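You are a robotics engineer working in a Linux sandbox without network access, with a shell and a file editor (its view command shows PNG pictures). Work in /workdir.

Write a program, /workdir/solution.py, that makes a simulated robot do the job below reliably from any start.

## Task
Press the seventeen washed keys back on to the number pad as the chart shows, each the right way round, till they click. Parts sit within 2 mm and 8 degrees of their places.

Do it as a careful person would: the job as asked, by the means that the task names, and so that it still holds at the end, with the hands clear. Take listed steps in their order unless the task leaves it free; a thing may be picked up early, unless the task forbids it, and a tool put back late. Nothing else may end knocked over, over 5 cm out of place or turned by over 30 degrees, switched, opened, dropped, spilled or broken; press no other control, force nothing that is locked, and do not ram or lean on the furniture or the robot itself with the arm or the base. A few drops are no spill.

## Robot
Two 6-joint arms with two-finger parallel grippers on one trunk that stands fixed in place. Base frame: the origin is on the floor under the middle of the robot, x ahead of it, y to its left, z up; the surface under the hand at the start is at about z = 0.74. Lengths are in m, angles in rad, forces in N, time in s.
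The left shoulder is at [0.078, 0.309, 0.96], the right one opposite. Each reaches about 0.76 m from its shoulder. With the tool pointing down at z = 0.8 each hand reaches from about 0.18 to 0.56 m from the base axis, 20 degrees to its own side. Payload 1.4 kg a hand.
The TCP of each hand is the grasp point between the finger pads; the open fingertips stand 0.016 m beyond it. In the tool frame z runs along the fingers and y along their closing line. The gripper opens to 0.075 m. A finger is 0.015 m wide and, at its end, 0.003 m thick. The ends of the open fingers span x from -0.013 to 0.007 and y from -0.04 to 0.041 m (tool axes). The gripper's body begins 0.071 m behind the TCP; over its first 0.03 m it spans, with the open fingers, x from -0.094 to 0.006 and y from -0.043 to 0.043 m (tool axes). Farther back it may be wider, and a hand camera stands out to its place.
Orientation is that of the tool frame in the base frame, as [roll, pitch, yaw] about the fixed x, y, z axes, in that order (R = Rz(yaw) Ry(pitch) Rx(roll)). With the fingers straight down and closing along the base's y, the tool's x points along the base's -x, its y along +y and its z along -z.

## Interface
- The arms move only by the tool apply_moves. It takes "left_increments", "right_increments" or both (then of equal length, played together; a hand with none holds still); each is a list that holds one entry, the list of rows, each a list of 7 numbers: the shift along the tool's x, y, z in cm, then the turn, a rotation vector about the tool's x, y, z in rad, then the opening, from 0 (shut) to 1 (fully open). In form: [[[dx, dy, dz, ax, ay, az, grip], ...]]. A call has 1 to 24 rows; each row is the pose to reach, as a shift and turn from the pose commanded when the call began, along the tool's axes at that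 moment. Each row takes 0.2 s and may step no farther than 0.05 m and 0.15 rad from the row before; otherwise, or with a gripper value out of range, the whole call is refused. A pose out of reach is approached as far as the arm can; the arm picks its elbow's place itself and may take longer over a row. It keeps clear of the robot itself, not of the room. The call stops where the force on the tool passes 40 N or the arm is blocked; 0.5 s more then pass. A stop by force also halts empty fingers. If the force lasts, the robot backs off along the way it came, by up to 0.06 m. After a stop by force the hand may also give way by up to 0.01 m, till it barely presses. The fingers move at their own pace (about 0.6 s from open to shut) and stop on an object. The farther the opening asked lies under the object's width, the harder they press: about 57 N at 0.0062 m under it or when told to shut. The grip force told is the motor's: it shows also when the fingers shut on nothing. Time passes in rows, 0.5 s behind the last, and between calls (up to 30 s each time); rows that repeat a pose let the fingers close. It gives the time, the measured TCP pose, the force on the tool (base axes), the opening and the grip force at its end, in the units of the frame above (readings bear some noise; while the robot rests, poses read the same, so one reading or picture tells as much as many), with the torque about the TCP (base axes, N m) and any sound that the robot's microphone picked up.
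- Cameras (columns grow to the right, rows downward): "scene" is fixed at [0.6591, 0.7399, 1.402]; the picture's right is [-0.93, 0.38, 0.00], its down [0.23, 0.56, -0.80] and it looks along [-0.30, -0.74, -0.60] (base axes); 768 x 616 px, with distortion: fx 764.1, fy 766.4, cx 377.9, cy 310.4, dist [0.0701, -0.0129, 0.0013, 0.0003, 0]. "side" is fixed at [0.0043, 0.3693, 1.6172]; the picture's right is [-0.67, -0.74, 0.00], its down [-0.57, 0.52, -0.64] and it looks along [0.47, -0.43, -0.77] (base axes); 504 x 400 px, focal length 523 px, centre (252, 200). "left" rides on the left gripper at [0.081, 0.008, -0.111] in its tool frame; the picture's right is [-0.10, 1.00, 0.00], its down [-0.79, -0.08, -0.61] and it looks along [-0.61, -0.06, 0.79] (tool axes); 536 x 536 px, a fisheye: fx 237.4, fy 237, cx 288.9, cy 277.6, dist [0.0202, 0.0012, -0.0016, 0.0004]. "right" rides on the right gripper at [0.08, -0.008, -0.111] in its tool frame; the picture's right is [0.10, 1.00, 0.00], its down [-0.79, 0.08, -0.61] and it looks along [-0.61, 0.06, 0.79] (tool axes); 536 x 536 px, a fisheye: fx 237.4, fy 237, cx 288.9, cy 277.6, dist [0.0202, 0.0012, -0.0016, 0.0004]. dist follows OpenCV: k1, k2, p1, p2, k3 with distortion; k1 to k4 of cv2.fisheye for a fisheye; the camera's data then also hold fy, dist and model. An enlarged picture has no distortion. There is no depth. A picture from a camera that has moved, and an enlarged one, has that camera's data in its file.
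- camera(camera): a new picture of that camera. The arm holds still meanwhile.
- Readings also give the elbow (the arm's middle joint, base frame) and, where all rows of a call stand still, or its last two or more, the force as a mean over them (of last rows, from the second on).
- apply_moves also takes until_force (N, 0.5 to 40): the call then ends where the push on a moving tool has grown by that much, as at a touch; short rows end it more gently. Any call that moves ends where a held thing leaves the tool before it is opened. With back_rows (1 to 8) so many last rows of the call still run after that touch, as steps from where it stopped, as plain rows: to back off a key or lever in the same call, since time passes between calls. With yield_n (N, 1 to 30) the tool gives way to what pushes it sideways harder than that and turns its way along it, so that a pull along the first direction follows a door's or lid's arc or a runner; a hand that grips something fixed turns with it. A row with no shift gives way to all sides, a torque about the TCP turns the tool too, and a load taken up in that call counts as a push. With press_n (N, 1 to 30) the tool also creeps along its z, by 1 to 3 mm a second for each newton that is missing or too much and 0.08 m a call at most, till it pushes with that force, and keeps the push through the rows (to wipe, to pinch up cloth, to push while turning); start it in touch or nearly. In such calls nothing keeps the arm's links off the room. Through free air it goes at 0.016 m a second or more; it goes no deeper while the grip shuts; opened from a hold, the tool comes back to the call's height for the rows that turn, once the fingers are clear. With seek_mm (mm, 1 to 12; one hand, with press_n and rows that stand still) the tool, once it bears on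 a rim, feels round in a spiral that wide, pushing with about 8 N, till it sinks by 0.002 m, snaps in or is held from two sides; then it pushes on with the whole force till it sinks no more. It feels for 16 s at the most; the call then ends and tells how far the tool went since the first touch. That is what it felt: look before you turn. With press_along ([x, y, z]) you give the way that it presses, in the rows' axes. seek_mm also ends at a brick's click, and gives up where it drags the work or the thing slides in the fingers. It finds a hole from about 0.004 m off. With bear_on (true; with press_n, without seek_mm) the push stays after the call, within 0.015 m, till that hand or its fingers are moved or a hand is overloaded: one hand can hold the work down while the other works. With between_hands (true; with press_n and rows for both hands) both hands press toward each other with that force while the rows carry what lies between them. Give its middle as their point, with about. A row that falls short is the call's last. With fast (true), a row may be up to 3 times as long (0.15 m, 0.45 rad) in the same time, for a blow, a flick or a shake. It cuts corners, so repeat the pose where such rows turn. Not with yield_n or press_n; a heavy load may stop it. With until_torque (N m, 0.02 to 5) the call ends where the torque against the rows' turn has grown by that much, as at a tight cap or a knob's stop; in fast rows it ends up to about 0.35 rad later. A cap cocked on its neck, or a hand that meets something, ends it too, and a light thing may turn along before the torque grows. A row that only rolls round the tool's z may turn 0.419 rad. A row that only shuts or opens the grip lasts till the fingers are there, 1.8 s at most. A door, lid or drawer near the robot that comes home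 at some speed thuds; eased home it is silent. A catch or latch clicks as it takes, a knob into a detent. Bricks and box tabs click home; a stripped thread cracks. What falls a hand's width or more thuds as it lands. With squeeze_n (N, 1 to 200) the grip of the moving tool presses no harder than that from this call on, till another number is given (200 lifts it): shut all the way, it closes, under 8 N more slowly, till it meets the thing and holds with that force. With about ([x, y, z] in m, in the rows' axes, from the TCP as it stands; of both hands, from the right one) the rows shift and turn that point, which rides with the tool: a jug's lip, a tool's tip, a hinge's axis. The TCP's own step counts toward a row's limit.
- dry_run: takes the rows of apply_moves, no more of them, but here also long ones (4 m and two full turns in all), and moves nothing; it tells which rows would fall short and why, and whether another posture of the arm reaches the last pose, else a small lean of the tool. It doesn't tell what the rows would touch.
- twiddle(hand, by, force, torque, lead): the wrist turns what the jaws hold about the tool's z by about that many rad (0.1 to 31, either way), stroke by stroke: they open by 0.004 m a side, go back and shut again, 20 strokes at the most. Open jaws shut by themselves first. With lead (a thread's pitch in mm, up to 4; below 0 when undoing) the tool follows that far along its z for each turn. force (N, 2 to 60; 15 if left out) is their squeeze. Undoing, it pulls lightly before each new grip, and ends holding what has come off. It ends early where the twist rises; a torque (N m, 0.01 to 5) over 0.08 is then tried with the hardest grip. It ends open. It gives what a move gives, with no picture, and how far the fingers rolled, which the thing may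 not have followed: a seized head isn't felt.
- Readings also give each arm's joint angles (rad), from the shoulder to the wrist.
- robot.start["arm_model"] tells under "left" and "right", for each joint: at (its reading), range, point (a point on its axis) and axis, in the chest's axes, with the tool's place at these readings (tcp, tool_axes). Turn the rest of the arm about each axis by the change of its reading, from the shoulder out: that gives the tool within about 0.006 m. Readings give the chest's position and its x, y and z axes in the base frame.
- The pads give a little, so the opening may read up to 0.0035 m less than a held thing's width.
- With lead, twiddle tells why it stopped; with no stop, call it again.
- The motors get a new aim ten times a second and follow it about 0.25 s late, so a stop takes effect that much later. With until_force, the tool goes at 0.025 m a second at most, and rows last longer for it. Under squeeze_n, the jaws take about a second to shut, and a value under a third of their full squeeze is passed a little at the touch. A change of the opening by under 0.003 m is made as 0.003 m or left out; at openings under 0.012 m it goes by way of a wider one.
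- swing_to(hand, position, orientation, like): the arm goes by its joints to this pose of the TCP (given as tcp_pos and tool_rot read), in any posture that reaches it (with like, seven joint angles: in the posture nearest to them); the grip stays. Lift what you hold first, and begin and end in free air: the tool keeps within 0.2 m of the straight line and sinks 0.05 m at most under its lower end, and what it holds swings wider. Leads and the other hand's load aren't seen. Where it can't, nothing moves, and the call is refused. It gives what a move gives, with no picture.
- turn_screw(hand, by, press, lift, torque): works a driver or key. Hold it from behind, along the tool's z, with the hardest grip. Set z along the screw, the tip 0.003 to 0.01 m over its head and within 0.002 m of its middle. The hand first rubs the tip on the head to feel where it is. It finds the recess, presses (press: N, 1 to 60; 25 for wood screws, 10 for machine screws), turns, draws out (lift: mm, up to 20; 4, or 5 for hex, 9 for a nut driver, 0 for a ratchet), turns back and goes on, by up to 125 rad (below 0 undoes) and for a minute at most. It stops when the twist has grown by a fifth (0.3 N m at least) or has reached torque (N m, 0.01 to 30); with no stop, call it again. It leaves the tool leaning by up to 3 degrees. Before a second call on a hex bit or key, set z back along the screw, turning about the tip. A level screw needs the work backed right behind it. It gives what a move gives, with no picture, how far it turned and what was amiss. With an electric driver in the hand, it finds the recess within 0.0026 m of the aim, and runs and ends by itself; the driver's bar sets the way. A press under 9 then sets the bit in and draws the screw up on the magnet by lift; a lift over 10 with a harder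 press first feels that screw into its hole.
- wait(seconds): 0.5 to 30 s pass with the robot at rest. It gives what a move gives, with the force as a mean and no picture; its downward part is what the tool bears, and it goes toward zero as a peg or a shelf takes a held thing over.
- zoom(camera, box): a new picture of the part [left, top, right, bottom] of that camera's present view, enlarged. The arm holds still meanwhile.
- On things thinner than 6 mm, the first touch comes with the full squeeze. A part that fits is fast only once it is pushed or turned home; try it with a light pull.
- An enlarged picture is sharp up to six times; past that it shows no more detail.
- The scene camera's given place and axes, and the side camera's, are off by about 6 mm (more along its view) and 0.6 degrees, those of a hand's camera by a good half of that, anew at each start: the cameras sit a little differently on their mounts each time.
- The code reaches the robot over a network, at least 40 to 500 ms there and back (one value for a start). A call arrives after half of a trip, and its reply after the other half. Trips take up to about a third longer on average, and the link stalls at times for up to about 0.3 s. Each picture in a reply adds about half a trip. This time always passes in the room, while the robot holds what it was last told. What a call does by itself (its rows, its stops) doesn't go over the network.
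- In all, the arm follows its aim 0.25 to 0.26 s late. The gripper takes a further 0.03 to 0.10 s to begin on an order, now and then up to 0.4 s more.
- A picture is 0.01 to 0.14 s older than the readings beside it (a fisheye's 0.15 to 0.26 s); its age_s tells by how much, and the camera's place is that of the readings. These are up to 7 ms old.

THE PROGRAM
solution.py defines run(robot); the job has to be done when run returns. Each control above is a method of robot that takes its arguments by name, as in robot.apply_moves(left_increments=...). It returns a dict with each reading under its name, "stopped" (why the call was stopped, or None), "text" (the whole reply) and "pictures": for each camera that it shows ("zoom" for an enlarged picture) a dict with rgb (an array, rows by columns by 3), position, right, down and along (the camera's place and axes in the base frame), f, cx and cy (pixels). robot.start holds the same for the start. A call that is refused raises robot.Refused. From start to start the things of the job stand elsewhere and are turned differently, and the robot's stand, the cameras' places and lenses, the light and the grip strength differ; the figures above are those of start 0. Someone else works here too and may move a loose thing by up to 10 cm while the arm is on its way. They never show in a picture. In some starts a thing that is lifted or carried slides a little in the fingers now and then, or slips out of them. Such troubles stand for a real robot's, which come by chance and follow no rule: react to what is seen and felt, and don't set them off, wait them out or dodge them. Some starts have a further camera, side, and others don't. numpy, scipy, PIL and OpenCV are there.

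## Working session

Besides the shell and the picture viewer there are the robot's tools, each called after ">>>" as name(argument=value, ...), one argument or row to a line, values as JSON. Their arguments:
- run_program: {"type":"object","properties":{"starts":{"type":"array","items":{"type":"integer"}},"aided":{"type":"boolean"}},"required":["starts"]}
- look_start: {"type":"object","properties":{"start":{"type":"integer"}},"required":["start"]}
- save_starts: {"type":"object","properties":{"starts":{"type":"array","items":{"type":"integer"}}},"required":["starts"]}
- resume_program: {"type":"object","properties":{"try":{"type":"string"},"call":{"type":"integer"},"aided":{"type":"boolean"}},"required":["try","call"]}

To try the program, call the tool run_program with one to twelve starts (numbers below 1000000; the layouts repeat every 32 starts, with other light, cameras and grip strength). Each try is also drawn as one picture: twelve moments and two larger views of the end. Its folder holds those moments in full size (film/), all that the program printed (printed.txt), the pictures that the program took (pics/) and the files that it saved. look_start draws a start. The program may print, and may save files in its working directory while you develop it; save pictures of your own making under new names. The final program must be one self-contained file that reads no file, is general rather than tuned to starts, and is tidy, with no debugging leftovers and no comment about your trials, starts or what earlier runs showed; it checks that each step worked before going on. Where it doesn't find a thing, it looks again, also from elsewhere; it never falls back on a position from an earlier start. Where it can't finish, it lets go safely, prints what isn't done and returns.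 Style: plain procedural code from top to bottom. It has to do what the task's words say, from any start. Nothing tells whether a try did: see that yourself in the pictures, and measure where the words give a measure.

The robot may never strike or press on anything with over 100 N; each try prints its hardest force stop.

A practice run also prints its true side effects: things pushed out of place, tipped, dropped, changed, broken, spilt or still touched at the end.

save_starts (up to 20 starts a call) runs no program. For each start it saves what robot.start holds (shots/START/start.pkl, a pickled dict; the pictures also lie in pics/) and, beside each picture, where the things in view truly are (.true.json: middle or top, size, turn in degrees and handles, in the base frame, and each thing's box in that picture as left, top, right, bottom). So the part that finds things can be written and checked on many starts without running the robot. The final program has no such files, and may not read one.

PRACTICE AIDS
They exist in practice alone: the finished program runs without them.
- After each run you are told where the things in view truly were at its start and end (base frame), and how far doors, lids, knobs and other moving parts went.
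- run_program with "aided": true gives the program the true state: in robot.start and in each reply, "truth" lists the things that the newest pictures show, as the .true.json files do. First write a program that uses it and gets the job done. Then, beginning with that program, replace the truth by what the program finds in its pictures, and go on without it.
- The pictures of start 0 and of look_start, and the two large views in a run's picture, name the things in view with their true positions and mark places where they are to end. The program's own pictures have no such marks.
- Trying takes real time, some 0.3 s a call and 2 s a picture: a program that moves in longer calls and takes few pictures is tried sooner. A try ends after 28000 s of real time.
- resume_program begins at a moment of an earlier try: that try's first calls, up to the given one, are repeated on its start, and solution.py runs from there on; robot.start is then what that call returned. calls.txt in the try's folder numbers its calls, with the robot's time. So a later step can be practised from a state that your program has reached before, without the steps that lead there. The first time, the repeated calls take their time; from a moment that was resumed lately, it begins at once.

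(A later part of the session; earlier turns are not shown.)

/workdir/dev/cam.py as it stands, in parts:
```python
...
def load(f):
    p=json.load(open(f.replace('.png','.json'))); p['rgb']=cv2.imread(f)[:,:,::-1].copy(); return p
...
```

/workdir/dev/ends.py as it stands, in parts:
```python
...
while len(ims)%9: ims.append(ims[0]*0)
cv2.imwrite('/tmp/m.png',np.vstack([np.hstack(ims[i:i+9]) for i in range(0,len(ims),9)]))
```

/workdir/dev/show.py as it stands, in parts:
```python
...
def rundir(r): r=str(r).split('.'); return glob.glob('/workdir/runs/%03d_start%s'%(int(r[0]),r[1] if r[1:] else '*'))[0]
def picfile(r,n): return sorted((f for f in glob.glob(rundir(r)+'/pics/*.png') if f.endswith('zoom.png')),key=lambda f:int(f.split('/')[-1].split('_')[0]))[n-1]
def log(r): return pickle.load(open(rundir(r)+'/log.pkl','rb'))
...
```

View /workdir/runs/031_start186/film.png

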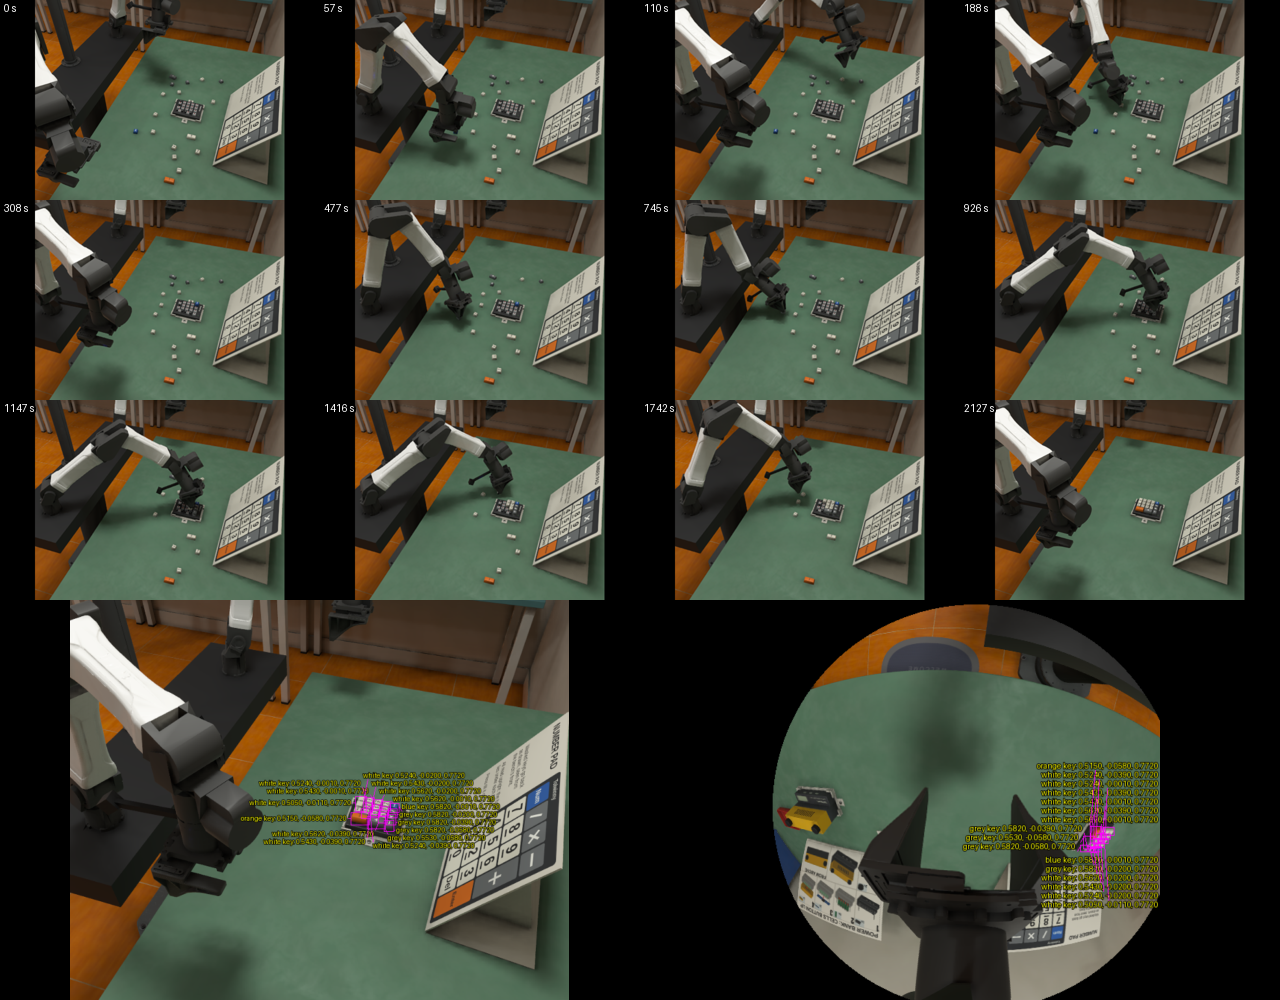

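```bash
cd /workdir && cat > dev/last.py <<'E'
import sys,glob,cv2,numpy as np,os
run=sys.argv[1]; back=int(sys.argv[2]) if len(sys.argv)>2 else 1
ims=[]
for d in sorted(glob.glob('/workdir/runs/%s_*'%run)):
    fs=sorted(glob.glob(d+'/pics/*.png'),key=lambda f:int(os.path.basename(f).split('_')[0]))
    im=cv2.imread(fs[-back]); h,w=im.shape[:2]
    im=cv2.rotate(im,cv2.ROTATE_180)
    im=cv2.resize(im,(400,400),interpolation=cv2.INTER_AREA)
    im=np.clip(im*(255/np.percentile(im,99.7)),0,255).astype(np.uint8)
    cv2.putText(im,d.split('start')[1],(5,20),0,.7,(0,255,255),2); ims.append(im)
while len(ims)%4: ims.append(ims[0]*0)
cv2.imwrite('/tmp/m.png',np.vstack([np.hstack(ims[i:i+4]) for i in range(0,len(ims),4)]))
E
python dev/last.py 031
```

```text
(no output)
```

View /tmp/m.png

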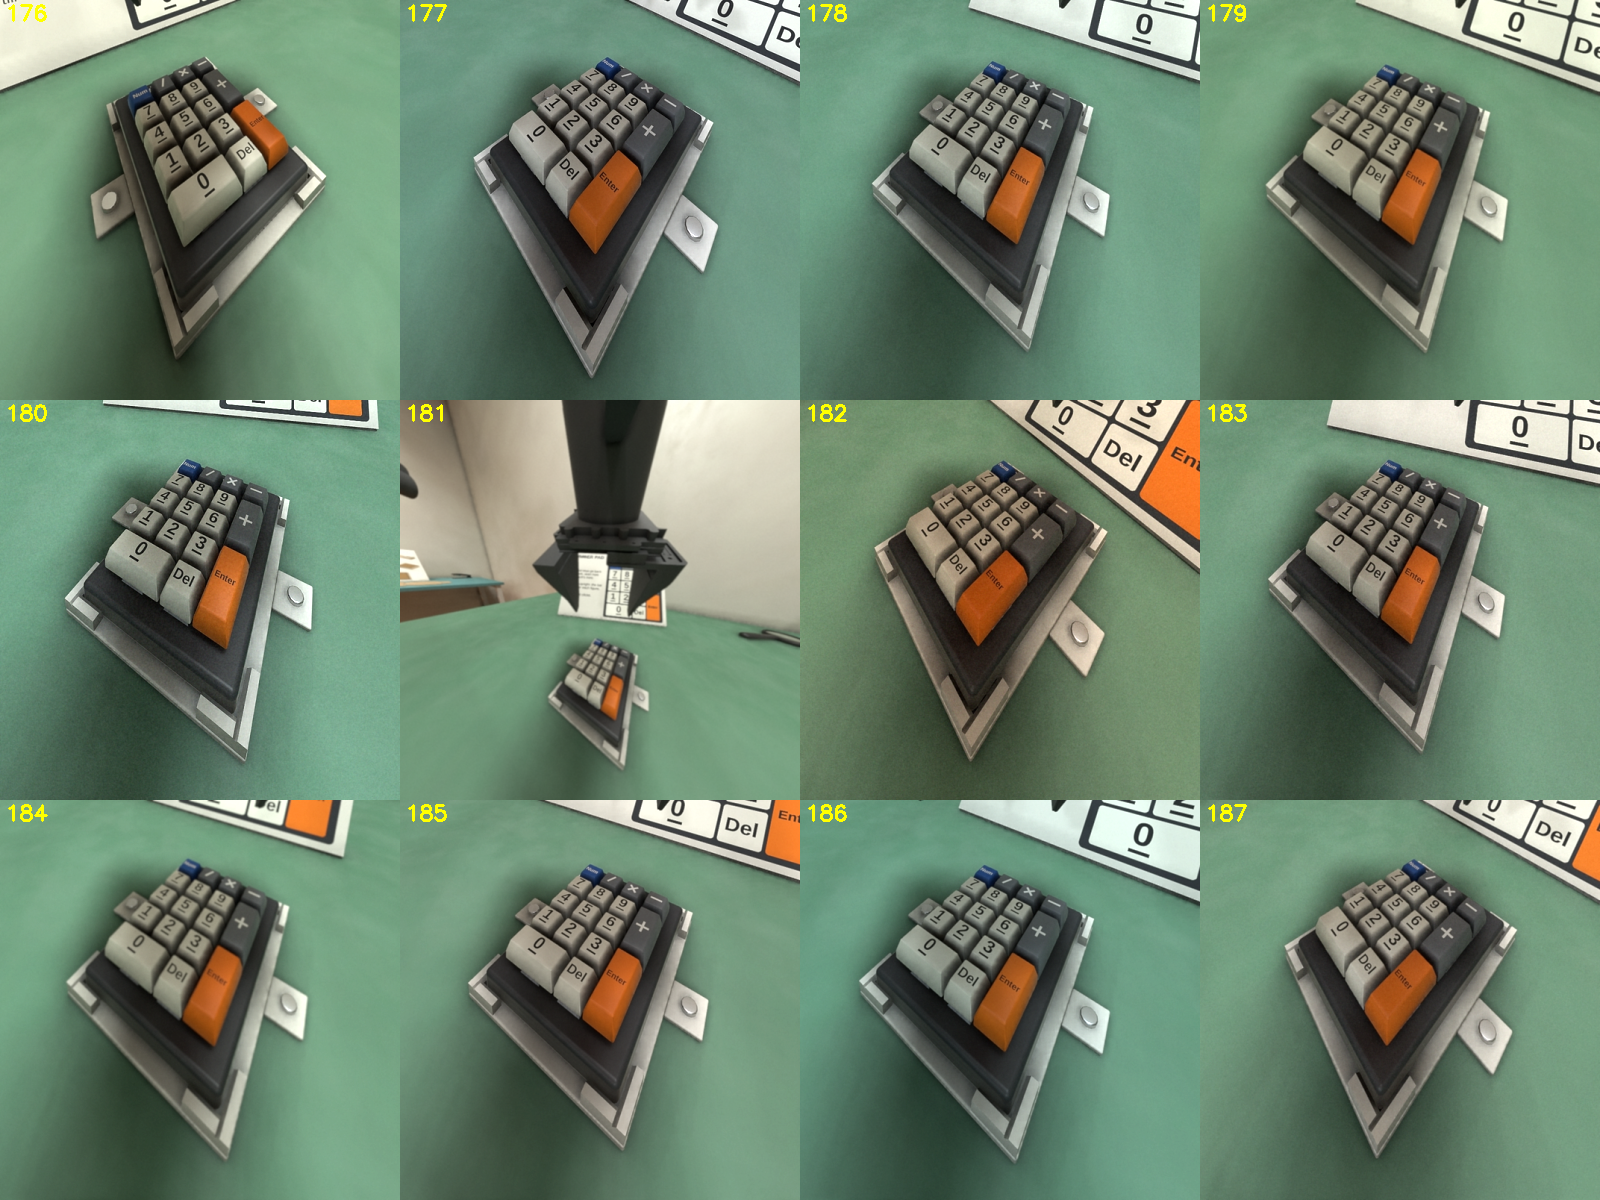

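```bash
cd /workdir && ls runs/031_start181/pics | sort -n | tail -8; for s in $(seq 176 187); do echo $s $(ls runs/031_start$s/pics/*.png | sed 's/.*_//' | sort | uniq -c | tr '\n' ' '); done; sed -n 1180,1520p solution.py
```

```text
943_zoom.json
943_zoom.png
959_zoom.json
959_zoom.png
966_zoom.json
966_zoom.png
968_zoom.json
968_zoom.png
176 1 left.png 1 right.png 1 scene.png 1 side.png 234 zoom.png
177 1 left.png 1 right.png 1 scene.png 1 side.png 238 zoom.png
178 1 left.png 1 right.png 1 scene.png 1 side.png 261 zoom.png
179 1 left.png 1 right.png 1 scene.png 1 side.png 247 zoom.png
180 1 left.png 1 right.png 1 scene.png 1 side.png 249 zoom.png
181 1 left.png 1 right.png 1 scene.png 1 side.png 241 zoom.png
182 1 left.png 1 right.png 1 scene.png 1 side.png 255 zoom.png
183 1 left.png 1 right.png 1 scene.png 1 side.png 255 zoom.png
184 1 left.png 1 right.png 1 scene.png 1 side.png 252 zoom.png
185 1 left.png 1 right.png 1 scene.png 1 side.png 250 zoom.png
186 1 left.png 1 right.png 1 scene.png 1 side.png 277 zoom.png
187 1 left.png 1 right.png 1 scene.png 1 side.png 262 zoom.png

def righting_plan(job, name, takes):
    """A way to turn a fallen key up, or on toward that, by the hand's lean: arm, grip and new pose, or None."""
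    plans = []
    handy = [(x, side * y) for x, y in [(0.33, 0.27), (0.36, 0.15), (0.44, 0.2)] for side in (-1, 1)]
    spots = free_spots(job, name, handy)
    for cost, arm, grip in takes[:16]:
        in_hand = squared(grip)[:3, :3].T
        for spot, swing, lean in itertools.product(spots, (0, 0.8, -0.8, 1.6, -1.6), ALL_LEANS):
            if spot[1] * arm["foot"][1] > 0:
                goal = resting(size_of(name), tool_axes(bearing(arm, spot) + swing, lean) @ in_hand, spot)
                left = 30 * tilt_of(goal) if stands(goal) else 60 + 200 * abs(tilt_of(goal) - FALLEN_TILTS[0, 0])
                plans.append((cost + left + abs(swing), arm, grip, goal))
    best, plan = np.inf, None
    for cost, arm, grip, goal in sorted(plans, key=lambda plan: plan[0]):
        if cost < best and strain_on_bench(job, arm, name, goal, grip) < 12:
            cost += 0 if stands(goal) else trouble_to_right(job, name, goal)
            if cost < best:
                best, plan = cost, (arm, grip, goal)
    return plan


def scooping_plan(job, name, pose):
    """A way to take a key whose pose is only roughly known, as low as the things round it allow: arm and grip."""
    plans = []
    turns = np.arange(0, 360, 15) * DEG
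    for arm, turn, lean, height in itertools.product(job["arms"], turns, SEATING_LEANS[::2], (3, 7, 10, 13.5)):
        if np.cos(yaw_of(pose) + turn - bearing(arm, pose[:3, 3])) > -0.2:
            grip = grip_on(name, pose, yaw_of(pose) + turn, lean, height * MM)
            askew = np.sin(2 * turn) ** 2 * (2 if size_of(name) == (1, 1) else 20)
            plans.append((strain_on_bench(job, arm, name, pose, grip) + height + askew, arm, grip))
    cost, arm, grip = min(plans, key=lambda plan: plan[0])
    return (arm, grip) if cost < np.inf else None


def travel(job, arm, goal, gap=None):
    """Bring the tool to `goal` over the top of the pad and the keys, and round what stands behind the pad."""
    for other in job["arms"]:
        if other is not arm and not other["parked"]:
            park(job, other)
    arm["parked"] = False
    return cruise(job, arm, goal, gap)


def cruise(job, arm, goal, gap):
    start, end = tool_now(arm), joints_near(arm, goal)
    if np.linalg.norm(twist_between(start, goal) * [1, 1, 0, 0.1, 0.1, 0.1]) < 0.015:
        return go(arm, goal, gap=gap)
    out, back = (shifted(pose, UP * max(CRUISE_Z - pose[2, 3], 0)) for pose in (start, goal))
    farthest = job["pad"][0, 3] + 0.07
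    near_out, near_back = (shifted(pose, [min(farthest - pose[0, 3], 0), 0, 0]) for pose in (out, back))
    halfway = frame(true_tool(arm, (joints_now(arm) + end) / 2)[0][:3, :3], (near_out + near_back)[:3, 3] / 2)
    way = [start, out, near_out] + [halfway] * int(abs(end - joints_now(arm))[5] > 1.5) + [near_back, back, goal]
    return go(arm, *(pose for last, pose in zip(way, way[1:]) if not np.allclose(last, pose)), gap=gap)


def park(job, arm):
    aside = np.array([0.25, np.sign(arm["foot"][1]) * 0.13, 0])
    arm["parked"] = cruise(job, arm, frame(tool_axes(0, 0), [*(arm["foot"] + aside)[:2], BENCH_Z + 0.22]), None)


def view_from(job, arm, point, distance, radius, swing=0.0, least_lean=15):
    """Move the camera to face `point` clear of the fingers and take a picture of it, or None if it cannot."""
    heading = bearing(arm, point) + swing
    for lean in np.arange(least_lean, 46, 10) * DEG:
        axes = tool_axes(heading, lean)
        sight = rotation([0, -5 * DEG, 0]) @ (UP * distance)
        tool = frame(axes, point - axes @ (arm["mount"][:3, 3] + sight))
        safe = tool[0, 3] < job["pad"][0, 3] + 0.12 and tool[2, 3] > CRUISE_Z
        if safe and joints_for(arm, tool, margin=0.2) is not None and travel(job, arm, tool, FULL_GAP):
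            return look(arm, point, radius)
    return None


def nearer_arm(job, point):
    return min(job["arms"], key=lambda arm: np.linalg.norm(arm["foot"] - point))


# ---------------------------------------------------------------- finding the pad and the keys

def search_points(near, offset=0.0):
    """Points that cover the bench within the arms' reach, the nearest first."""
    points = np.array([(x, y + offset, BENCH_Z) for x in (0.31, 0.48, 0.65) for y in np.arange(-0.5, 0.51, 0.2)])
    return points[np.linalg.norm(points - near, axis=1).argsort()]


def find_pad(job):
    """Look for the bare stems. Returns the arm that saw them."""
    ahead = job["pad"][:3, 3]
    for point in [ahead, *search_points(ahead)]:
        arm = nearer_arm(job, point)
        view = view_from(job, arm, point, 0.33, 0.14)
        spots = [] if view is None else stem_spots(view)[0]
        if len(spots) >= 4:
            view = view_from(job, arm, point_under(view, np.median(spots, axis=0), BENCH_Z + STEM_Z), 0.22, 0.09)
            pad = None if view is None else read_pad(view)
            if pad is not None:
                job["pad"] = pad
                return arm
    return None


def calibrate(job, arm):
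    """Learn the arm's errors from several views of the pad. Tells whether it could."""
    middle = job["pad"][:3, 3] + UP * STEM_Z
    good = 0
    for distance, swing in [(0.26, 0), (0.18, 0.6), (0.18, -0.6), (0.22, 0), (0.3, 0.3), (0.3, -0.3)]:
        view = view_from(job, arm, middle, distance, 0.07 if good else 0.11, swing)
        seen = 0 if view is None else fit_arm_to_pad(job, arm, view, 0.03 if good else 0.07).sum()
        good += seen >= 12
        if good == 3:
            return True
    return False


def centre_world(job, arm):
    """Move the pad's place by what the first sight of it was off, so that the arm's base is where it is told to be."""
    level = arm["error"][BASE] * [1, 1, 0, 0, 0, 1]
    foot = frame(origin=arm["foot"])
    job["pad"] = foot @ inverse(nudged(foot, level)) @ job["pad"]
    arm["error"][BASE] -= level


def find_fingertips(job, arm):
    """Learn how the camera sits on the hand, with the bench as the fingers' background."""
    views = []
    for heading in np.array([0, 20, -20, 35, -35]) * DEG:
        axes = tool_axes(heading, 0)
        if travel(job, arm, frame(axes, [*(arm["foot"] - 0.27 * axes[:, 0])[:2], CRUISE_Z]), FULL_GAP):
            views.append(look_at_fingers(arm))
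            if len(views) > 1 and sight_fingertips(arm, views):
                return True
    return False


def map_bench(job, view, things):
    """Note where the view shows bare bench, and how far each other place lies from any such."""
    bench = ((things == 0) & (view["space"] > 2)).astype(np.uint8)
    job["bench"] |= sample(bench, pixels_of(view, MAP_CELLS))
    roomy = cv2.morphologyEx(job["bench"], cv2.MORPH_OPEN, np.ones((2, 2)))
    without_keys = cv2.morphologyEx(roomy, cv2.MORPH_CLOSE, np.ones((9, 9)))
    job["unseen"] = cv2.distanceTransform(1 - without_keys, cv2.DIST_L2, 3) * MAP_STEP


def holder_of(job):
    corners = np.array(list(itertools.product([-1, 1], [-1, 1], [0, 1])))
    return [placed(job["pad"], corners * box) for box in HOLDER_BOXES]


def room_of_keys(keys):
    """The bodies of these keys, each a little enlarged."""
    return [1.25 * body_of(name, pose) - 0.25 * middle_of(pose) for name, pose in keys.items()]


def survey(job, point, swing, fallen):
    """Look at the bench round `point` and read every key there that is not known yet, or may be the `fallen` one."""
    arm = nearer_arm(job, point)
    view = view_from(job, arm, point, 0.31, 0.135, swing)
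    if view is None:
        return
    things = not_bench(view)
    map_bench(job, view, things)
    known = holder_of(job) + room_of_keys(known_keys(job))
    spots, areas = spots_in(view, things > hide(view, known)["hidden"], BENCH_Z + KEY_HEIGHT / 2)
    for centre in point_under(view, spots[(areas > 150) & (areas < 1600)], BENCH_Z + KEY_HEIGHT / 2):
        if all(np.linalg.norm(middle_of(pose) - centre) > 14 * MM for pose in job["loose"].values()):
            close_up = look(arm, centre, 0.03)
            name, pose = read_key(close_up, centre) or (fallen, None)
            if pose is None and fallen and fallen not in job["loose"]:
                pose = read_fallen_key(hide(close_up, known), centre, size_of(fallen))
            if pose is not None and not (name in job["seated"] and over_pad(job, pose[:3, 3], 0.03)):
                note_key(job, name, pose)


def note_key(job, name, pose):
    """Remember a key on the bench. One that looks the same after a turn is read in the way that needs least turning."""
    if stands(pose):
        step = SAME_AFTER.get(name, 4) * np.pi / 2
        facing = job["yaw"].get(name, (yaw_of(job["pad"]) + np.arctan2(-pose[0, 3], pose[1, 3])) / 2)
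        job["yaw"][name] = yaw_of(pose) + step * round((facing - yaw_of(pose)) / step)
        pose = frame(rotation(UP * job["yaw"][name]), pose[:3, 3])
    job["loose"][name] = pose
    job["last seen"][name] = pose[:3, 3]
    for state in ("seated", "pressed", "clicked"):
        job[state].discard(name)


def search(job, names, near):
    """Survey the bench, outward from `near` and then from other sides, until these keys are found."""
    views = [(near * [1, 1, 0] + UP * BENCH_Z, 0.0)]
    for offset, swing in [(0.0, 0.0), (0.07, 0.5), (-0.07, -0.5)]:
        views += [(point, swing) for point in search_points(near, offset)]
    for point, swing in views:
        missing = [name for name in names if name not in known_keys(job)]
        if not missing:
            break
        survey(job, point, swing, missing[0] if len(missing) == 1 else None)


def changes_on_pad(job, before, now):
    """The patches of the pad and the bench round it that differ between two like views, the largest first.

    Each is given by its pixels in the view `now`.
    """
    steps = np.arange(-100, 100, 0.5) * MM
    grid = placed(job["pad"], np.stack(np.meshgrid(steps, steps, STEM_TOP), -1)[:, :, 0])
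    views = [(view, pixels_of(view, grid)) for view in (before, now)]
    old, new = (np.log(cv2.GaussianBlur(sample(view["rgb"], pixels), (0, 0), 2) + 25) for view, pixels in views)
    likeness = cv2.matchTemplate(new[54:-54, 94:-94], old[60:-60, 100:-100], cv2.TM_CCOEFF_NORMED)
    old = np.roll(old, np.subtract(cv2.minMaxLoc(likeness)[3], 6), axis=(1, 0))
    shown = np.all([sample(view["space"], pixels) > 4 for view, pixels in views], axis=0)
    new -= np.median((new - old)[shown], axis=0)
    near = np.ones((5, 5))
    change = np.max([np.maximum(one - cv2.dilate(other, near), cv2.erode(other, near) - one)
                     for one, other in [(old, new), (new, old)]], axis=(0, 3))
    mask = ((change > 0.12) & shown).astype(np.uint8)
    for operation, width in [(cv2.MORPH_OPEN, 3), (cv2.MORPH_CLOSE, 19), (cv2.MORPH_OPEN, 7)]:
        mask = cv2.morphologyEx(mask, operation, cv2.getStructuringElement(cv2.MORPH_ELLIPSE, (width, width)))
    count, patches = cv2.connectedComponents(mask)
    patches = sorted((views[1][1][patches == label] for label in range(1, count)), key=len, reverse=True)
    return [patch for patch in patches if 900 < len(patch) < 9000]


def rough_pose(job, name, view, patch, sunk):
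    """An upright pose on top of what lies under the key that shows as this patch and has `sunk` in between it."""
    outline = cv2.convexHull(point_under(view, patch, BENCH_Z + STEM_TOP)[:, :2].astype(np.float32))
    middle, (length, width), angle = cv2.minAreaRect(outline / np.float32(MM))
    wide, high = size_of(name)
    axes = rotation(UP * (angle + 90 * ((length > width) != (wide > high))) * DEG)
    pixel = pixels_of(view, np.append(np.multiply(middle, MM), BENCH_Z + STEM_TOP))
    for floor in BENCH_Z + np.array([SEAT_Z + KEY_HEIGHT, STEM_Z, 0]):
        centre = point_under(view, pixel, floor + 8 * MM - sunk)
        if heights_under(job, centre[None], name)[0] >= floor:
            break
    return frame(axes, [*centre[:2], floor])


# ---------------------------------------------------------------- handling keys

SQUEEZE = 10
STEPS_PER_KEY = 24
FINE = np.array([1.0, 1.0, 0.35]) * MM
COARSE = np.array([2.0, 2.5, 1.4]) * MM
# A key whose legend is seen farther than this from its place is not home.
PROUD = 0.5 * MM


def keys_in_front(job, view, name, pose):
    """Bodies of the other keys that are nearer to the camera than this one."""
    eye = view["camera"][:3, 3]
    return [body_of(other, place) for other, place in known_keys(job).items()
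            if other != name and np.linalg.norm(place[:3, 3] - eye) < np.linalg.norm(pose[:3, 3] - eye) - 5 * MM]


def poses_around(view, pose, reach):
    """`pose`, shifted across the line of sight in steps out to `reach`."""
    steps = np.linspace(-reach, reach, 2 * round(reach / (2 * MM)) + 1)
    return [shifted(pose, view["camera"][:3, :2] @ shift) for shift in itertools.product(steps, steps)]


def see_loose_key(job, arm, name, reach):
    """Bring the pose of a key on the bench up to date from a new picture, or forget it if it was misread.

    Tells whether it was seen.
    """
    pose = job["loose"][name]
    view = look(arm, middle_of(pose), 0.022 + reach)
    view = hide(view, keys_in_front(job, view, name, pose))
    found = track_key(view, name, [pose], STANDING, reach) if stands(pose) else None
    if found is None:
        found = track_key(view, name, poses_around(view, pose, reach), STANDING, 2 * MM)
    if found is not None and stands(found) and misread(view, name, found):
        del job["loose"][name]
        return False
    if found is not None:
        note_key(job, name, sight_bench(arm, name, found))
    return found is not None


def holds(arm):
    return arm["gap"] > 9 * MM


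def held_pose(arm):
    return tool_now(arm) @ arm["held"]


def see_held_key(job, arm, name, view, spread=HELD, swing=36):
    """Bring the key's pose in the hand up to date; it may have swung by so many degrees. Tells whether it was seen."""
    pose, pinch = held_pose(arm), tool_now(arm) @ frame(origin=PINCH)
    view = hide(view, keys_in_front(job, view, name, pose))
    found = track_key(view, name, [pose], spread, 3 * MM)
    if found is None or np.abs(twist_between(pose, found) / spread).max() > 4:
        turns = [frame(rotation([0, turn * DEG, 0])) for turn in range(-swing, swing + 1, 12)]
        guesses = [near for turn in turns for near in poses_around(view, pinch @ turn @ inverse(pinch) @ pose, 2 * MM)]
        found = track_key(view, name, guesses, SLID, 4 * MM)
    if found is not None:
        arm["held"] = inverse(tool_now(arm)) @ found
    return found is not None


def fit_to_seat(arm, grip):
    """Whether the key sits in the hand nearly as `grip` meant it to, so that it can be pressed without tipping."""
    actual = inverse(arm["held"])
    miss = placed(actual, PINCH) - placed(grip, PINCH)
    turn = np.linalg.norm(twist_between(grip, actual)[3:])
    return np.linalg.norm(miss[:2]) < 2.5 * MM and -0.7 * MM < miss[2] < 1.9 * MM and turn < 7 * DEG


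def pick(job, arm, name, grip, tolerance):
    """Take the key with this grip and lift it. Tells whether it is in the hand.

    `tolerance` is how far the fingers may be off: along the key, across it and in height.
    """
    if not travel(job, arm, shifted(job["loose"][name] @ grip, UP * 0.028), width_in_grip(name, grip) + 10 * MM):
        return False
    if not see_loose_key(job, arm, name, 18 * MM):
        job["loose"].pop(name, None)
        return False
    tool = job["loose"][name] @ grip
    if not go(arm, shifted(tool, UP * 0.016), shifted(tool, UP * 1 * MM), stride=0.005):
        lift(arm, 0.02)
        return False
    gauge = np.array([np.cross(tool[:3, 1], UP), tool[:3, 1], UP]) / tolerance[:, None]
    for _ in range(5):
        seen = see_loose_key(job, arm, name, 4 * MM)
        if name not in job["loose"]:
            lift(arm, 0.02)
            return False
        if trim(arm, PINCH, placed(job["loose"][name] @ grip, PINCH), gauge) or not seen:
            break
    arm["held"] = inverse(squared(inverse(job["loose"].pop(name)) @ tool_now(arm)))
    set_gap(arm, 0, squeeze_n=SQUEEZE)
    lift(arm, 0.024)
    return holds(arm)


def inspect_grip(job, arm, name, swing=36):
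    return see_held_key(job, arm, name, look(arm, middle_of(held_pose(arm)), 0.027), SLID, swing)
```

```bash
cd /workdir && sed -n 1520,1820p solution.py
```

```text
def put_down(job, arm, name, goal):
    """Set the held key down on the bench at `goal` and lift the hand off it."""
    tool = goal @ inverse(arm["held"])
    arrived = any(holds(arm) and travel(job, arm, shifted(tool, UP * 0.015)) for _ in range(3))
    if arrived and go(arm, shifted(tool, UP * 0.005), stride=0.004):
        lower(arm, arm["held"][:3, 3], goal[2, 3] + 1 * MM)
    job["last seen"][name] = held_pose(arm)[:3, 3]
    job["set down"][name].append(spot_under(name, goal))
    if holds(arm) and tilt_of(goal) < 5 * DEG:
        job["yaw"][name] = yaw_of(goal)
        note_key(job, name, held_pose(arm))
    send(arm, [joints_now(arm) + lead_for(arm, 0)] * 3, arm["gap"] + 10 * MM)
    lift(arm, 0.02)


def sight_seat(job, arm, name, reach, in_hand=()):
    """Look at the pad round this key's seat. Returns the view, or None if the pad can't be made out in it."""
    seat = seat_of(job, name)
    inward = (job["pad"][:3, 3] - seat[:3, 3]) * [0.3, 0.3, 0]
    view = look(arm, (placed(tool_now(arm), PINCH) + seat[:3, 3]) / 2 + inward, 0.042)
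    return view if sight_pad(job, arm, hide(view, in_hand), reach) else None


def see_key_over_pad(job, arm, name, reach=6 * MM):
    """Look at the held key and the pad together. Returns the key's place from its seat, or None if it can't tell."""
    job["last seen"][name] = held_pose(arm)[:3, 3]
    view = sight_seat(job, arm, name, reach, [body_of(name, held_pose(arm))]) if holds(arm) else None
    if view is None or not see_held_key(job, arm, name, view):
        return None
    return placed(inverse(seat_of(job, name)), held_pose(arm)[:3, 3])


def crowded_sides(job, name):
    """The directions, along the pad's axes, in which seated keys border on this key's seat."""
    sides = set()
    for other in job["seated"]:
        apart = np.array([CHART[other][1] - CHART[name][1], CHART[name][0] - CHART[other][0]])
        between = np.abs(apart) - np.add(size_of(name), size_of(other)) / 2
        if between.max() == 0 and between.min() < 0:
            sides.add((*np.sign(apart) * (between == 0), 0))
    return sides


def find_stem(job, arm, name, grip):
    """Bring the held key down until the stem is in its socket. Tells whether it is."""
    approach = UP * 6.5 * MM - 1.7 * MM * np.sum(list(crowded_sides(job, name)), axis=0)
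    for offset in np.array([0, 0, 1, -1]) * MM:
        if not fit_to_seat(arm, grip):
            return False
        go(arm, seat_of(job, name) @ frame(origin=approach) @ inverse(arm["held"]), stride=0.003)
        for _ in range(4):
            if see_key_over_pad(job, arm, name) is None or not fit_to_seat(arm, grip):
                return False
            target = placed(seat_of(job, name, STEM_TOP), [0, offset, -0.7 * MM])
            if line_up(arm, arm["held"][:3, 3], target, 0.45 * MM):
                break
        lower(arm, arm["held"][:3, 3], seat_of(job, name)[2, 3] + 1 * MM)
        miss = see_key_over_pad(job, arm, name)
        if clicked(arm) or miss is not None and miss[2] < 2.2 * MM and np.linalg.norm(miss[:2]) < 2 * MM:
            return True
        lift(arm, 0.01)
    return False


def let_go_on_pad(arm):
    """Open the fingers just clear of the seated key, so that they don't press on its neighbours, and lift."""
    width = arm["gap"]
    for more in (3.2 * MM, 4 * MM):
        set_gap(arm, width + more)
        if arm["gap"] > width + 1.5 * MM:
            break
    lift(arm, 0.016)


def legend_offset(job, view, name):
    """How far from its place the legend of a seated key is seen; endless if it isn't."""
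    score, point, pixel = legend_mark(view, name, seat_of(job, name), 3 * MM)
    point = placed(seat_of(job, name), point)
    return np.linalg.norm(pixel - pixels_of(view, point)) / pixels_per_metre(view, point) if score > 0.75 else np.inf


def view_of_pad(job, arm, radius, swing=0.0):
    return view_from(job, arm, placed(job["pad"], UP * STEM_TOP), 0.2, radius, swing, least_lean=35)


def check_pad(job, arm):
    """Look at the whole pad. A key on its stem counts as seated, but not as clicked if it stands proud.

    A key that has clicked is fast on its stem, so it still counts where its legend can't be made out.
    """
    offsets = {}
    for swing in (0, 0.5, -0.5):
        view = view_of_pad(job, arm, 0.068, swing)
        if view is not None and sight_pad(job, arm, view, 12 * MM) >= 8:
            offsets = {name: min(legend_offset(job, view, name), offsets.get(name, np.inf))
                       for name in CHART if name not in job["loose"]}
            if all(offsets[name] < PROUD for name in job["seated"]):
                break
    may_be_covered = len(known_keys(job)) < len(CHART)
    judged = {name for name in offsets if offsets[name] < np.inf or not (may_be_covered or name in job["clicked"])}
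    job["seated"] = (job["seated"] - judged) | {name for name in judged if offsets[name] < 2.5 * MM}
    job["clicked"] = (job["clicked"] - judged) | {name for name in judged & job["pressed"] if offsets[name] < PROUD}


def remember_pad(job, arm):
    """Keep a picture of the pad while the places of all keys are known, to find one by that may fall on it later."""
    view = view_of_pad(job, arm, 0.1) if len(known_keys(job)) == len(CHART) else None
    if view:
        job["pad before"] = (arm, hide(view, room_of_keys(job["loose"])), set(job["seated"]))


def clear_pad(job, name):
    """Look for a lost key on and against the pad, and move it to the bench. Tells whether it was there."""
    viewer, before, seated_before = job["pad before"]
    for sunk in np.array([0, 5, 9]) * MM:
        check_pad(job, viewer)
        view = None if name in job["seated"] else view_of_pad(job, viewer, 0.1)
        others = room_of_keys({other: pose for other, pose in known_keys(job).items() if other not in seated_before})
        patches = changes_on_pad(job, before, hide(view, others)) if view else []
        poses = [rough_pose(job, name, view, patch, sunk) for patch in patches]
        pose = next((pose for pose in poses if over_pad(job, pose[:3, 3], 22 * MM)), None)
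        plan = None if pose is None else scooping_plan(job, name, pose)
        if plan is None:
            return name in job["seated"]
        if scoop(job, name, pose, *plan, sunk):
            return True
    return False


def scoop(job, name, pose, arm, grip, sunk):
    """Take a key that lies about at `pose`, or `sunk` under it, to the bench. Tells whether it was in the hand."""
    tool = pose @ grip
    if not travel(job, arm, shifted(tool, UP * 0.03), width_in_grip(name, grip) + 13 * MM):
        return False
    view = look(arm, (pose[:3, 3] + job["pad"][:3, 3]) / 2, 0.06)
    sight_pad(job, arm, hide(view, room_of_keys({name: pose})), 10 * MM)
    go(arm, shifted(tool, UP * 0.02), shifted(tool, UP * 3 * MM), stride=0.004)
    trim(arm, PINCH, placed(tool, PINCH), np.diag([0.4, 0.4, 1.2]) / MM)
    if sunk and pose[2, 3] > BENCH_Z:
        lower(arm, PINCH, placed(tool, PINCH)[2] + 3 * MM - sunk)
    arm["held"] = inverse(squared(grip))
    set_gap(arm, 0, squeeze_n=SQUEEZE)
    lift(arm, 0.024 + sunk)
    if not holds(arm):
        return False
    set_aside(job, arm, name, squared(grip), pose)
    job["loose"].pop(name, None)
    return True


def find_again(job, name):
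    """Look for a lost key where it was last seen, then on the pad, then all over the bench."""
    for _ in range(3):
        near = job["last seen"].get(name, job["pad"][:3, 3]) * [1, 1, 0] + UP * BENCH_Z
        if not over_pad(job, near, 0):
            survey(job, near, 0.0, name)
        if name in known_keys(job) or not (job["pad before"] and clear_pad(job, name)):
            break
    search(job, [name], near)


def press_home(job, name):
    """Press a key that is on its stem with the shut fingertips."""
    seat, top = seat_of(job, name), UP * (KEY_HEIGHT + 1 * MM)
    tools = [seat @ frame(axes, top - axes @ PINCH) for axes in (tool_axes(np.pi / 2, lean) for lean in SEATING_LEANS)]
    arm, tool = min(itertools.product(job["arms"], tools), key=lambda choice: strain(*choice))
    if travel(job, arm, shifted(tool, UP * 0.016), 0) and sight_seat(job, arm, name, 10 * MM):
        go(arm, shifted(tool, UP * 5 * MM), stride=0.003)
        line_up(arm, PINCH, placed(seat_of(job, name), top), 0.8 * MM)
        arm["heard"] = ""
        lower(arm, PINCH, placed(seat, top)[2])
        if bear_down(arm, PINCH, (16, 24, 32)):
            job["clicked"].add(name)
        job["pressed"].add(name)
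        lift(arm, 0.016)
    check_pad(job, arm)


def seat_key(job, arm, name, grip):
    """Carry the held key to its stem and press it home. Tells whether it was left there."""
    arm["heard"] = ""
    arrived = travel(job, arm, shifted(seat_of(job, name) @ inverse(arm["held"]), UP * 0.022))
    job["last seen"][name] = held_pose(arm)[:3, 3]
    if not arrived or see_key_over_pad(job, arm, name, 12 * MM) is None or not find_stem(job, arm, name, grip):
        return False
    hemmed_in = crowded_sides(job, name) >= {(-1, 0, 0), (1, 0, 0)}
    if not hemmed_in:
        bear_down(arm, arm["held"][:3, 3], (15, 19))
    let_go_on_pad(arm)
    job["seated"].add(name)
    if clicked(arm):
        job["pressed"].add(name)
        job["clicked"].add(name)
    return True


def set_aside(job, arm, name, grip, source):
    """Put a key that can't be seated from this grip down on the bench or, failing that, back at its `source`."""
    if over_pad(job, tool_now(arm)[:3, 3], 0.02):
        lift(arm, 0.02)
    if holds(arm):
        inspect_grip(job, arm, name)
        plan = relay_plan(job, name, [(0, arm, inverse(arm["held"]))])
        if plan is None:
            arm["held"] = inverse(grip)
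            plan = relay_plan(job, name, [(0, arm, grip)])
        put_down(job, arm, name, plan[2] if plan else source)


def relay_key(job, name):
    """Move a key on the bench to where it is easier to seat from, or stand it up. Tells whether a way was found."""
    pose = job["loose"][name]
    plan = (relay_plan if stands(pose) else righting_plan)(job, name, firm_grips(job, name, pose))
    if plan is None:
        for swing in (0.5, -0.5):
            survey(job, spot_under(name, pose), swing, None)
        del job["loose"][name]
        return False
    arm, grip, goal = plan
    if pick(job, arm, name, grip, COARSE):
        inspect_grip(job, arm, name, swing=0)
        put_down(job, arm, name, goal)
    return True


def clear_behind_pad(job):
    """Bring forward the keys that lie behind the pad, while the hand's camera can still pass low over it."""
    for name in 2 * list(CHART):
        if name in job["loose"]:
            across, back, _ = placed(inverse(job["pad"]), job["loose"][name][:3, 3])
            if back > PAD_BOX[1] and abs(across) < 0.14:
                relay_key(job, name)
            if name not in job["loose"]:
                find_again(job, name)


def advance_key(job, name):
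    """Do the next step for one key: find it, stand it up, move it to a better place, seat it or press it home.

    Tells whether it is worth going on with this key.
    """
    if name in job["seated"]:
        press_home(job, name)
        return name in job["clicked"]
    if name not in job["loose"]:
        find_again(job, name)
        return name in known_keys(job)
    pose = job["loose"][name]
    cost, arm, grip = seating_plan(job, name, pose)
    if cost > EASY:
        return relay_key(job, name)
    if pick(job, arm, name, grip, FINE):
        fit = inspect_grip(job, arm, name) and fit_to_seat(arm, grip)
        if not (fit and seat_key(job, arm, name, grip)):
            set_aside(job, arm, name, grip, pose)
        if fit:
            check_pad(job, arm)
            remember_pad(job, arm)
    return True


def next_key(job, steps_left):
    """A lost key if there is one, else the next in the chart's order, which fills the pad from its far row."""
    waiting = [name for name in CHART if name not in job["clicked"] and steps_left[name] > 0]
    return min(waiting, key=lambda name: name in known_keys(job), default=None)


def new_job(robot):
    return {
        "arms": [new_arm(robot, hand) for hand in ("right", "left")], "pad": frame(origin=[0.5, 0, BENCH_Z]),
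        "bench": np.zeros(MAP_CELLS.shape[:2], np.uint8), "loose": {}, "last seen": {}, "yaw": {}, "seated": set(),
        "pressed": set(), "clicked": set(), "seat strain": {}, "pad before": None,
        "set down": {name: [] for name in CHART},
    }


def get_bearings(job):
    """Find the pad and calibrate both arms on it. Tells whether that worked."""
    first = find_pad(job)
    if first is None or not calibrate(job, first):
        return False
    centre_world(job, first)
    second = next(arm for arm in job["arms"] if arm is not first)
    return find_fingertips(job, first) and calibrate(job, second) and find_fingertips(job, second)


def run(robot):
    job = new_job(robot)
    if get_bearings(job):
        search(job, CHART, job["pad"][:3, 3])
        check_pad(job, nearer_arm(job, job["pad"][:3, 3]))
        remember_pad(job, nearer_arm(job, job["pad"][:3, 3]))
        clear_behind_pad(job)
        steps_left = dict.fromkeys(CHART, STEPS_PER_KEY)
        while name := next_key(job, steps_left):
            steps_left[name] -= 1 if advance_key(job, name) else STEPS_PER_KEY // 3
    for arm in job["arms"]:
        park(job, arm)
    left = [name for name in CHART if name not in job["clicked"]]
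    print("Not done: these keys are not home: " + ", ".join(left) if left else "All seventeen keys are home.")
```

```bash
cd /workdir && for f in 943 959 966 968; do cat runs/031_start181/pics/${f}_zoom.json | tr -d '\n ' ; echo; done; grep -n "^def look" -A32 solution.py | sed -n 1,60p; python - <<'E'
import glob,json,os
for s in range(176,188):
    fs=sorted(glob.glob('/workdir/runs/031_start%d/pics/*zoom.json'%s),key=lambda f:int(os.path.basename(f).split('_')[0]))
    F=[json.load(open(f)) for f in fs]
    k='f' if 'f' in F[0] else [k for k in F[0] if 'f' in k][0]
    v=sorted(round(x[k]) for x in F)
    print(s,len(v),v[:12])
E
```

```text
{"position":[0.3533,-0.1673,0.869],"right":[-0.1231,0.9903,-0.0639],"down":[0.5201,0.1192,0.8457],"along":[0.8452,0.071,-0.5297],"f":912.2,"cx":236.5,"cy":429.4,"age_s":0.247}
{"position":[0.3521,-0.1668,0.8657],"right":[-0.1253,0.9896,-0.0705],"down":[0.524,0.1265,0.8423],"along":[0.8424,0.0686,-0.5345],"f":916.4,"cx":236.6,"cy":412.8,"age_s":0.236}
{"position":[0.3787,-0.1761,0.9233],"right":[-0.4551,0.8858,-0.0905],"down":[0.2532,0.2263,0.9405],"along":[0.8537,0.4051,-0.3273],"f":463.0,"cx":290.5,"cy":671.4,"age_s":0.255}
{"position":[0.3799,-0.1759,0.9213],"right":[-0.4551,0.8859,-0.0901],"down":[0.2506,0.2245,0.9417],"along":[0.8545,0.406,-0.3242],"f":125.0,"cx":267.8,"cy":267.8,"age_s":0.252}
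543:def look(arm, centre, radius):
544-    """An enlarged picture of the ball of this radius round `centre`."""
545-    camera, lens = camera_now(arm)[0], arm["lens"]
546-    local = placed(inverse(camera), centre)
547-    distance = np.linalg.norm(local)
548-    angle = min(np.arccos(local[2] / distance), 50 * DEG)
549-    middle = local[:2] / np.linalg.norm(local[:2]) * angle * lens["f"] + [lens["cx"], lens["cy"]]
550-    width = lens["rgb"].shape[1]
551-    half = int(np.clip(np.arctan(radius / distance) * lens["f"], width / 12, width / 5))
552-    u, v = np.clip(middle, half, width - half).astype(int).tolist()
553-    picture = arm["robot"].zoom(camera=arm["hand"], box=[u - half, v - half, u + half, v + half])["pictures"]["zoom"]
554-    return hand_view(arm, picture)
555-
556-
557-def hand_view(arm, picture):
558-    rgb = cv2.GaussianBlur(np.asarray(picture["rgb"], np.float32), (0, 0), 0.7)
559-    view = {"rgb": rgb, "f": picture["f"], "middle": np.array([picture["cx"], picture["cy"]]), "camera": mount_of(arm)}
560-    view = hide(dict(view, hidden=0), finger_pieces(arm["gap"]))
561-    view["camera"] = camera_now(arm)[0]
562-    return view
563-
564-
565-def pixels_of(view, points):
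566-    local = placed(inverse(view["camera"]), points)
567-    return local[..., :2] / np.maximum(local[..., 2:], 0.01) * view["f"] + view["middle"]
568-
569-
570-def pixel_slopes(view, points, pivot):
571-    """How the pixels of these points move with a twist of theirs about `pivot`: an array of n x 2 x 6."""
572-    axes = view["camera"][:3, :3].T
573-    local = placed(inverse(view["camera"]), points)
574-    depth = local[:, 2, None, None]
575-    by_shift = (axes[:2] - local[:, :2, None] / depth * axes[2]) * view["f"] / depth
--
968:def look_at_fingers(arm):
969-    lens = arm["lens"]
970-    u, v = round(lens["cx"]), round(lens["cy"] - 0.12 * lens["f"])
971-    half = round(0.33 * lens["f"])
972-    picture = arm["robot"].zoom(camera=arm["hand"], box=[u - half, v - half, u + half, v + half])["pictures"]["zoom"]
973-    return hand_view(arm, picture)
974-
975-
976-def sight_fingertips(arm, views):
977-    """Correct the camera's place on the hand by the tips of the open fingers, which are dark in all `views`."""
978-    view = dict(views[0], camera=mount_of(arm))
979-    green = np.max([each["rgb"][..., 1] for each in views], axis=0)
980-    tips = np.array([(FINGERTIP + [0, arm["gap"] / 2, 0]) * [1, side, 1] for side in (-1, 1)])
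981-    steps = np.arange(-90, 91) * 0.1 * MM * pixels_per_metre(view, tips[0])
982-    expected = pixels_of(view, tips)
983-    across = (expected[1] - expected[0]) / np.linalg.norm(expected[1] - expected[0])
984-    back = across[::-1] * [-1, 1]
985-    pixels = []
986-    for middle in expected:
987-        patch = sample(green, middle + steps[:, None, None] * back + steps[:, None] * across)
988-        dark = patch < (np.percentile(patch[-20:], 10) + np.median(patch[:100])) / 2
989-        labels = cv2.connectedComponents(dark.astype(np.uint8))[1]
990-        rows, columns = np.nonzero(labels == 1 + np.bincount(labels[-1], minlength=2)[1:].argmax())
991-        if not len(rows) or rows.min() == 0:
992-            return False
993-        pixels.append(middle + steps[rows.min()] * back + steps[columns[rows < rows.min() + 8]].mean() * across)
176 234 [125, 182, 182, 183, 183, 309, 310, 310, 310, 310, 310, 310]
177 238 [313, 314, 315, 315, 316, 318, 318, 318, 318, 318, 319, 320]
178 261 [316, 320, 320, 321, 324, 324, 326, 326, 327, 328, 328, 329]
179 247 [324, 324, 324, 326, 329, 330, 331, 331, 334, 337, 338, 338]
180 249 [323, 324, 324, 324, 324, 325, 325, 326, 326, 326, 326, 328]
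181 241 [125, 125, 125, 125, 125, 125, 125, 125, 125, 125, 125, 125]
182 255 [183, 183, 310, 314, 314, 314, 315, 315, 317, 318, 318, 319]
183 255 [316, 318, 318, 318, 319, 320, 320, 321, 321, 322, 324, 324]
184 252 [184, 184, 184, 184, 186, 310, 310, 310, 311, 312, 312, 312]
185 250 [325, 325, 326, 330, 330, 331, 331, 332, 333, 334, 334, 336]
186 277 [317, 322, 324, 329, 329, 330, 331, 332, 333, 333, 334, 335]
187 262 [310, 312, 313, 314, 314, 315, 320, 320, 322, 322, 323, 324]
```

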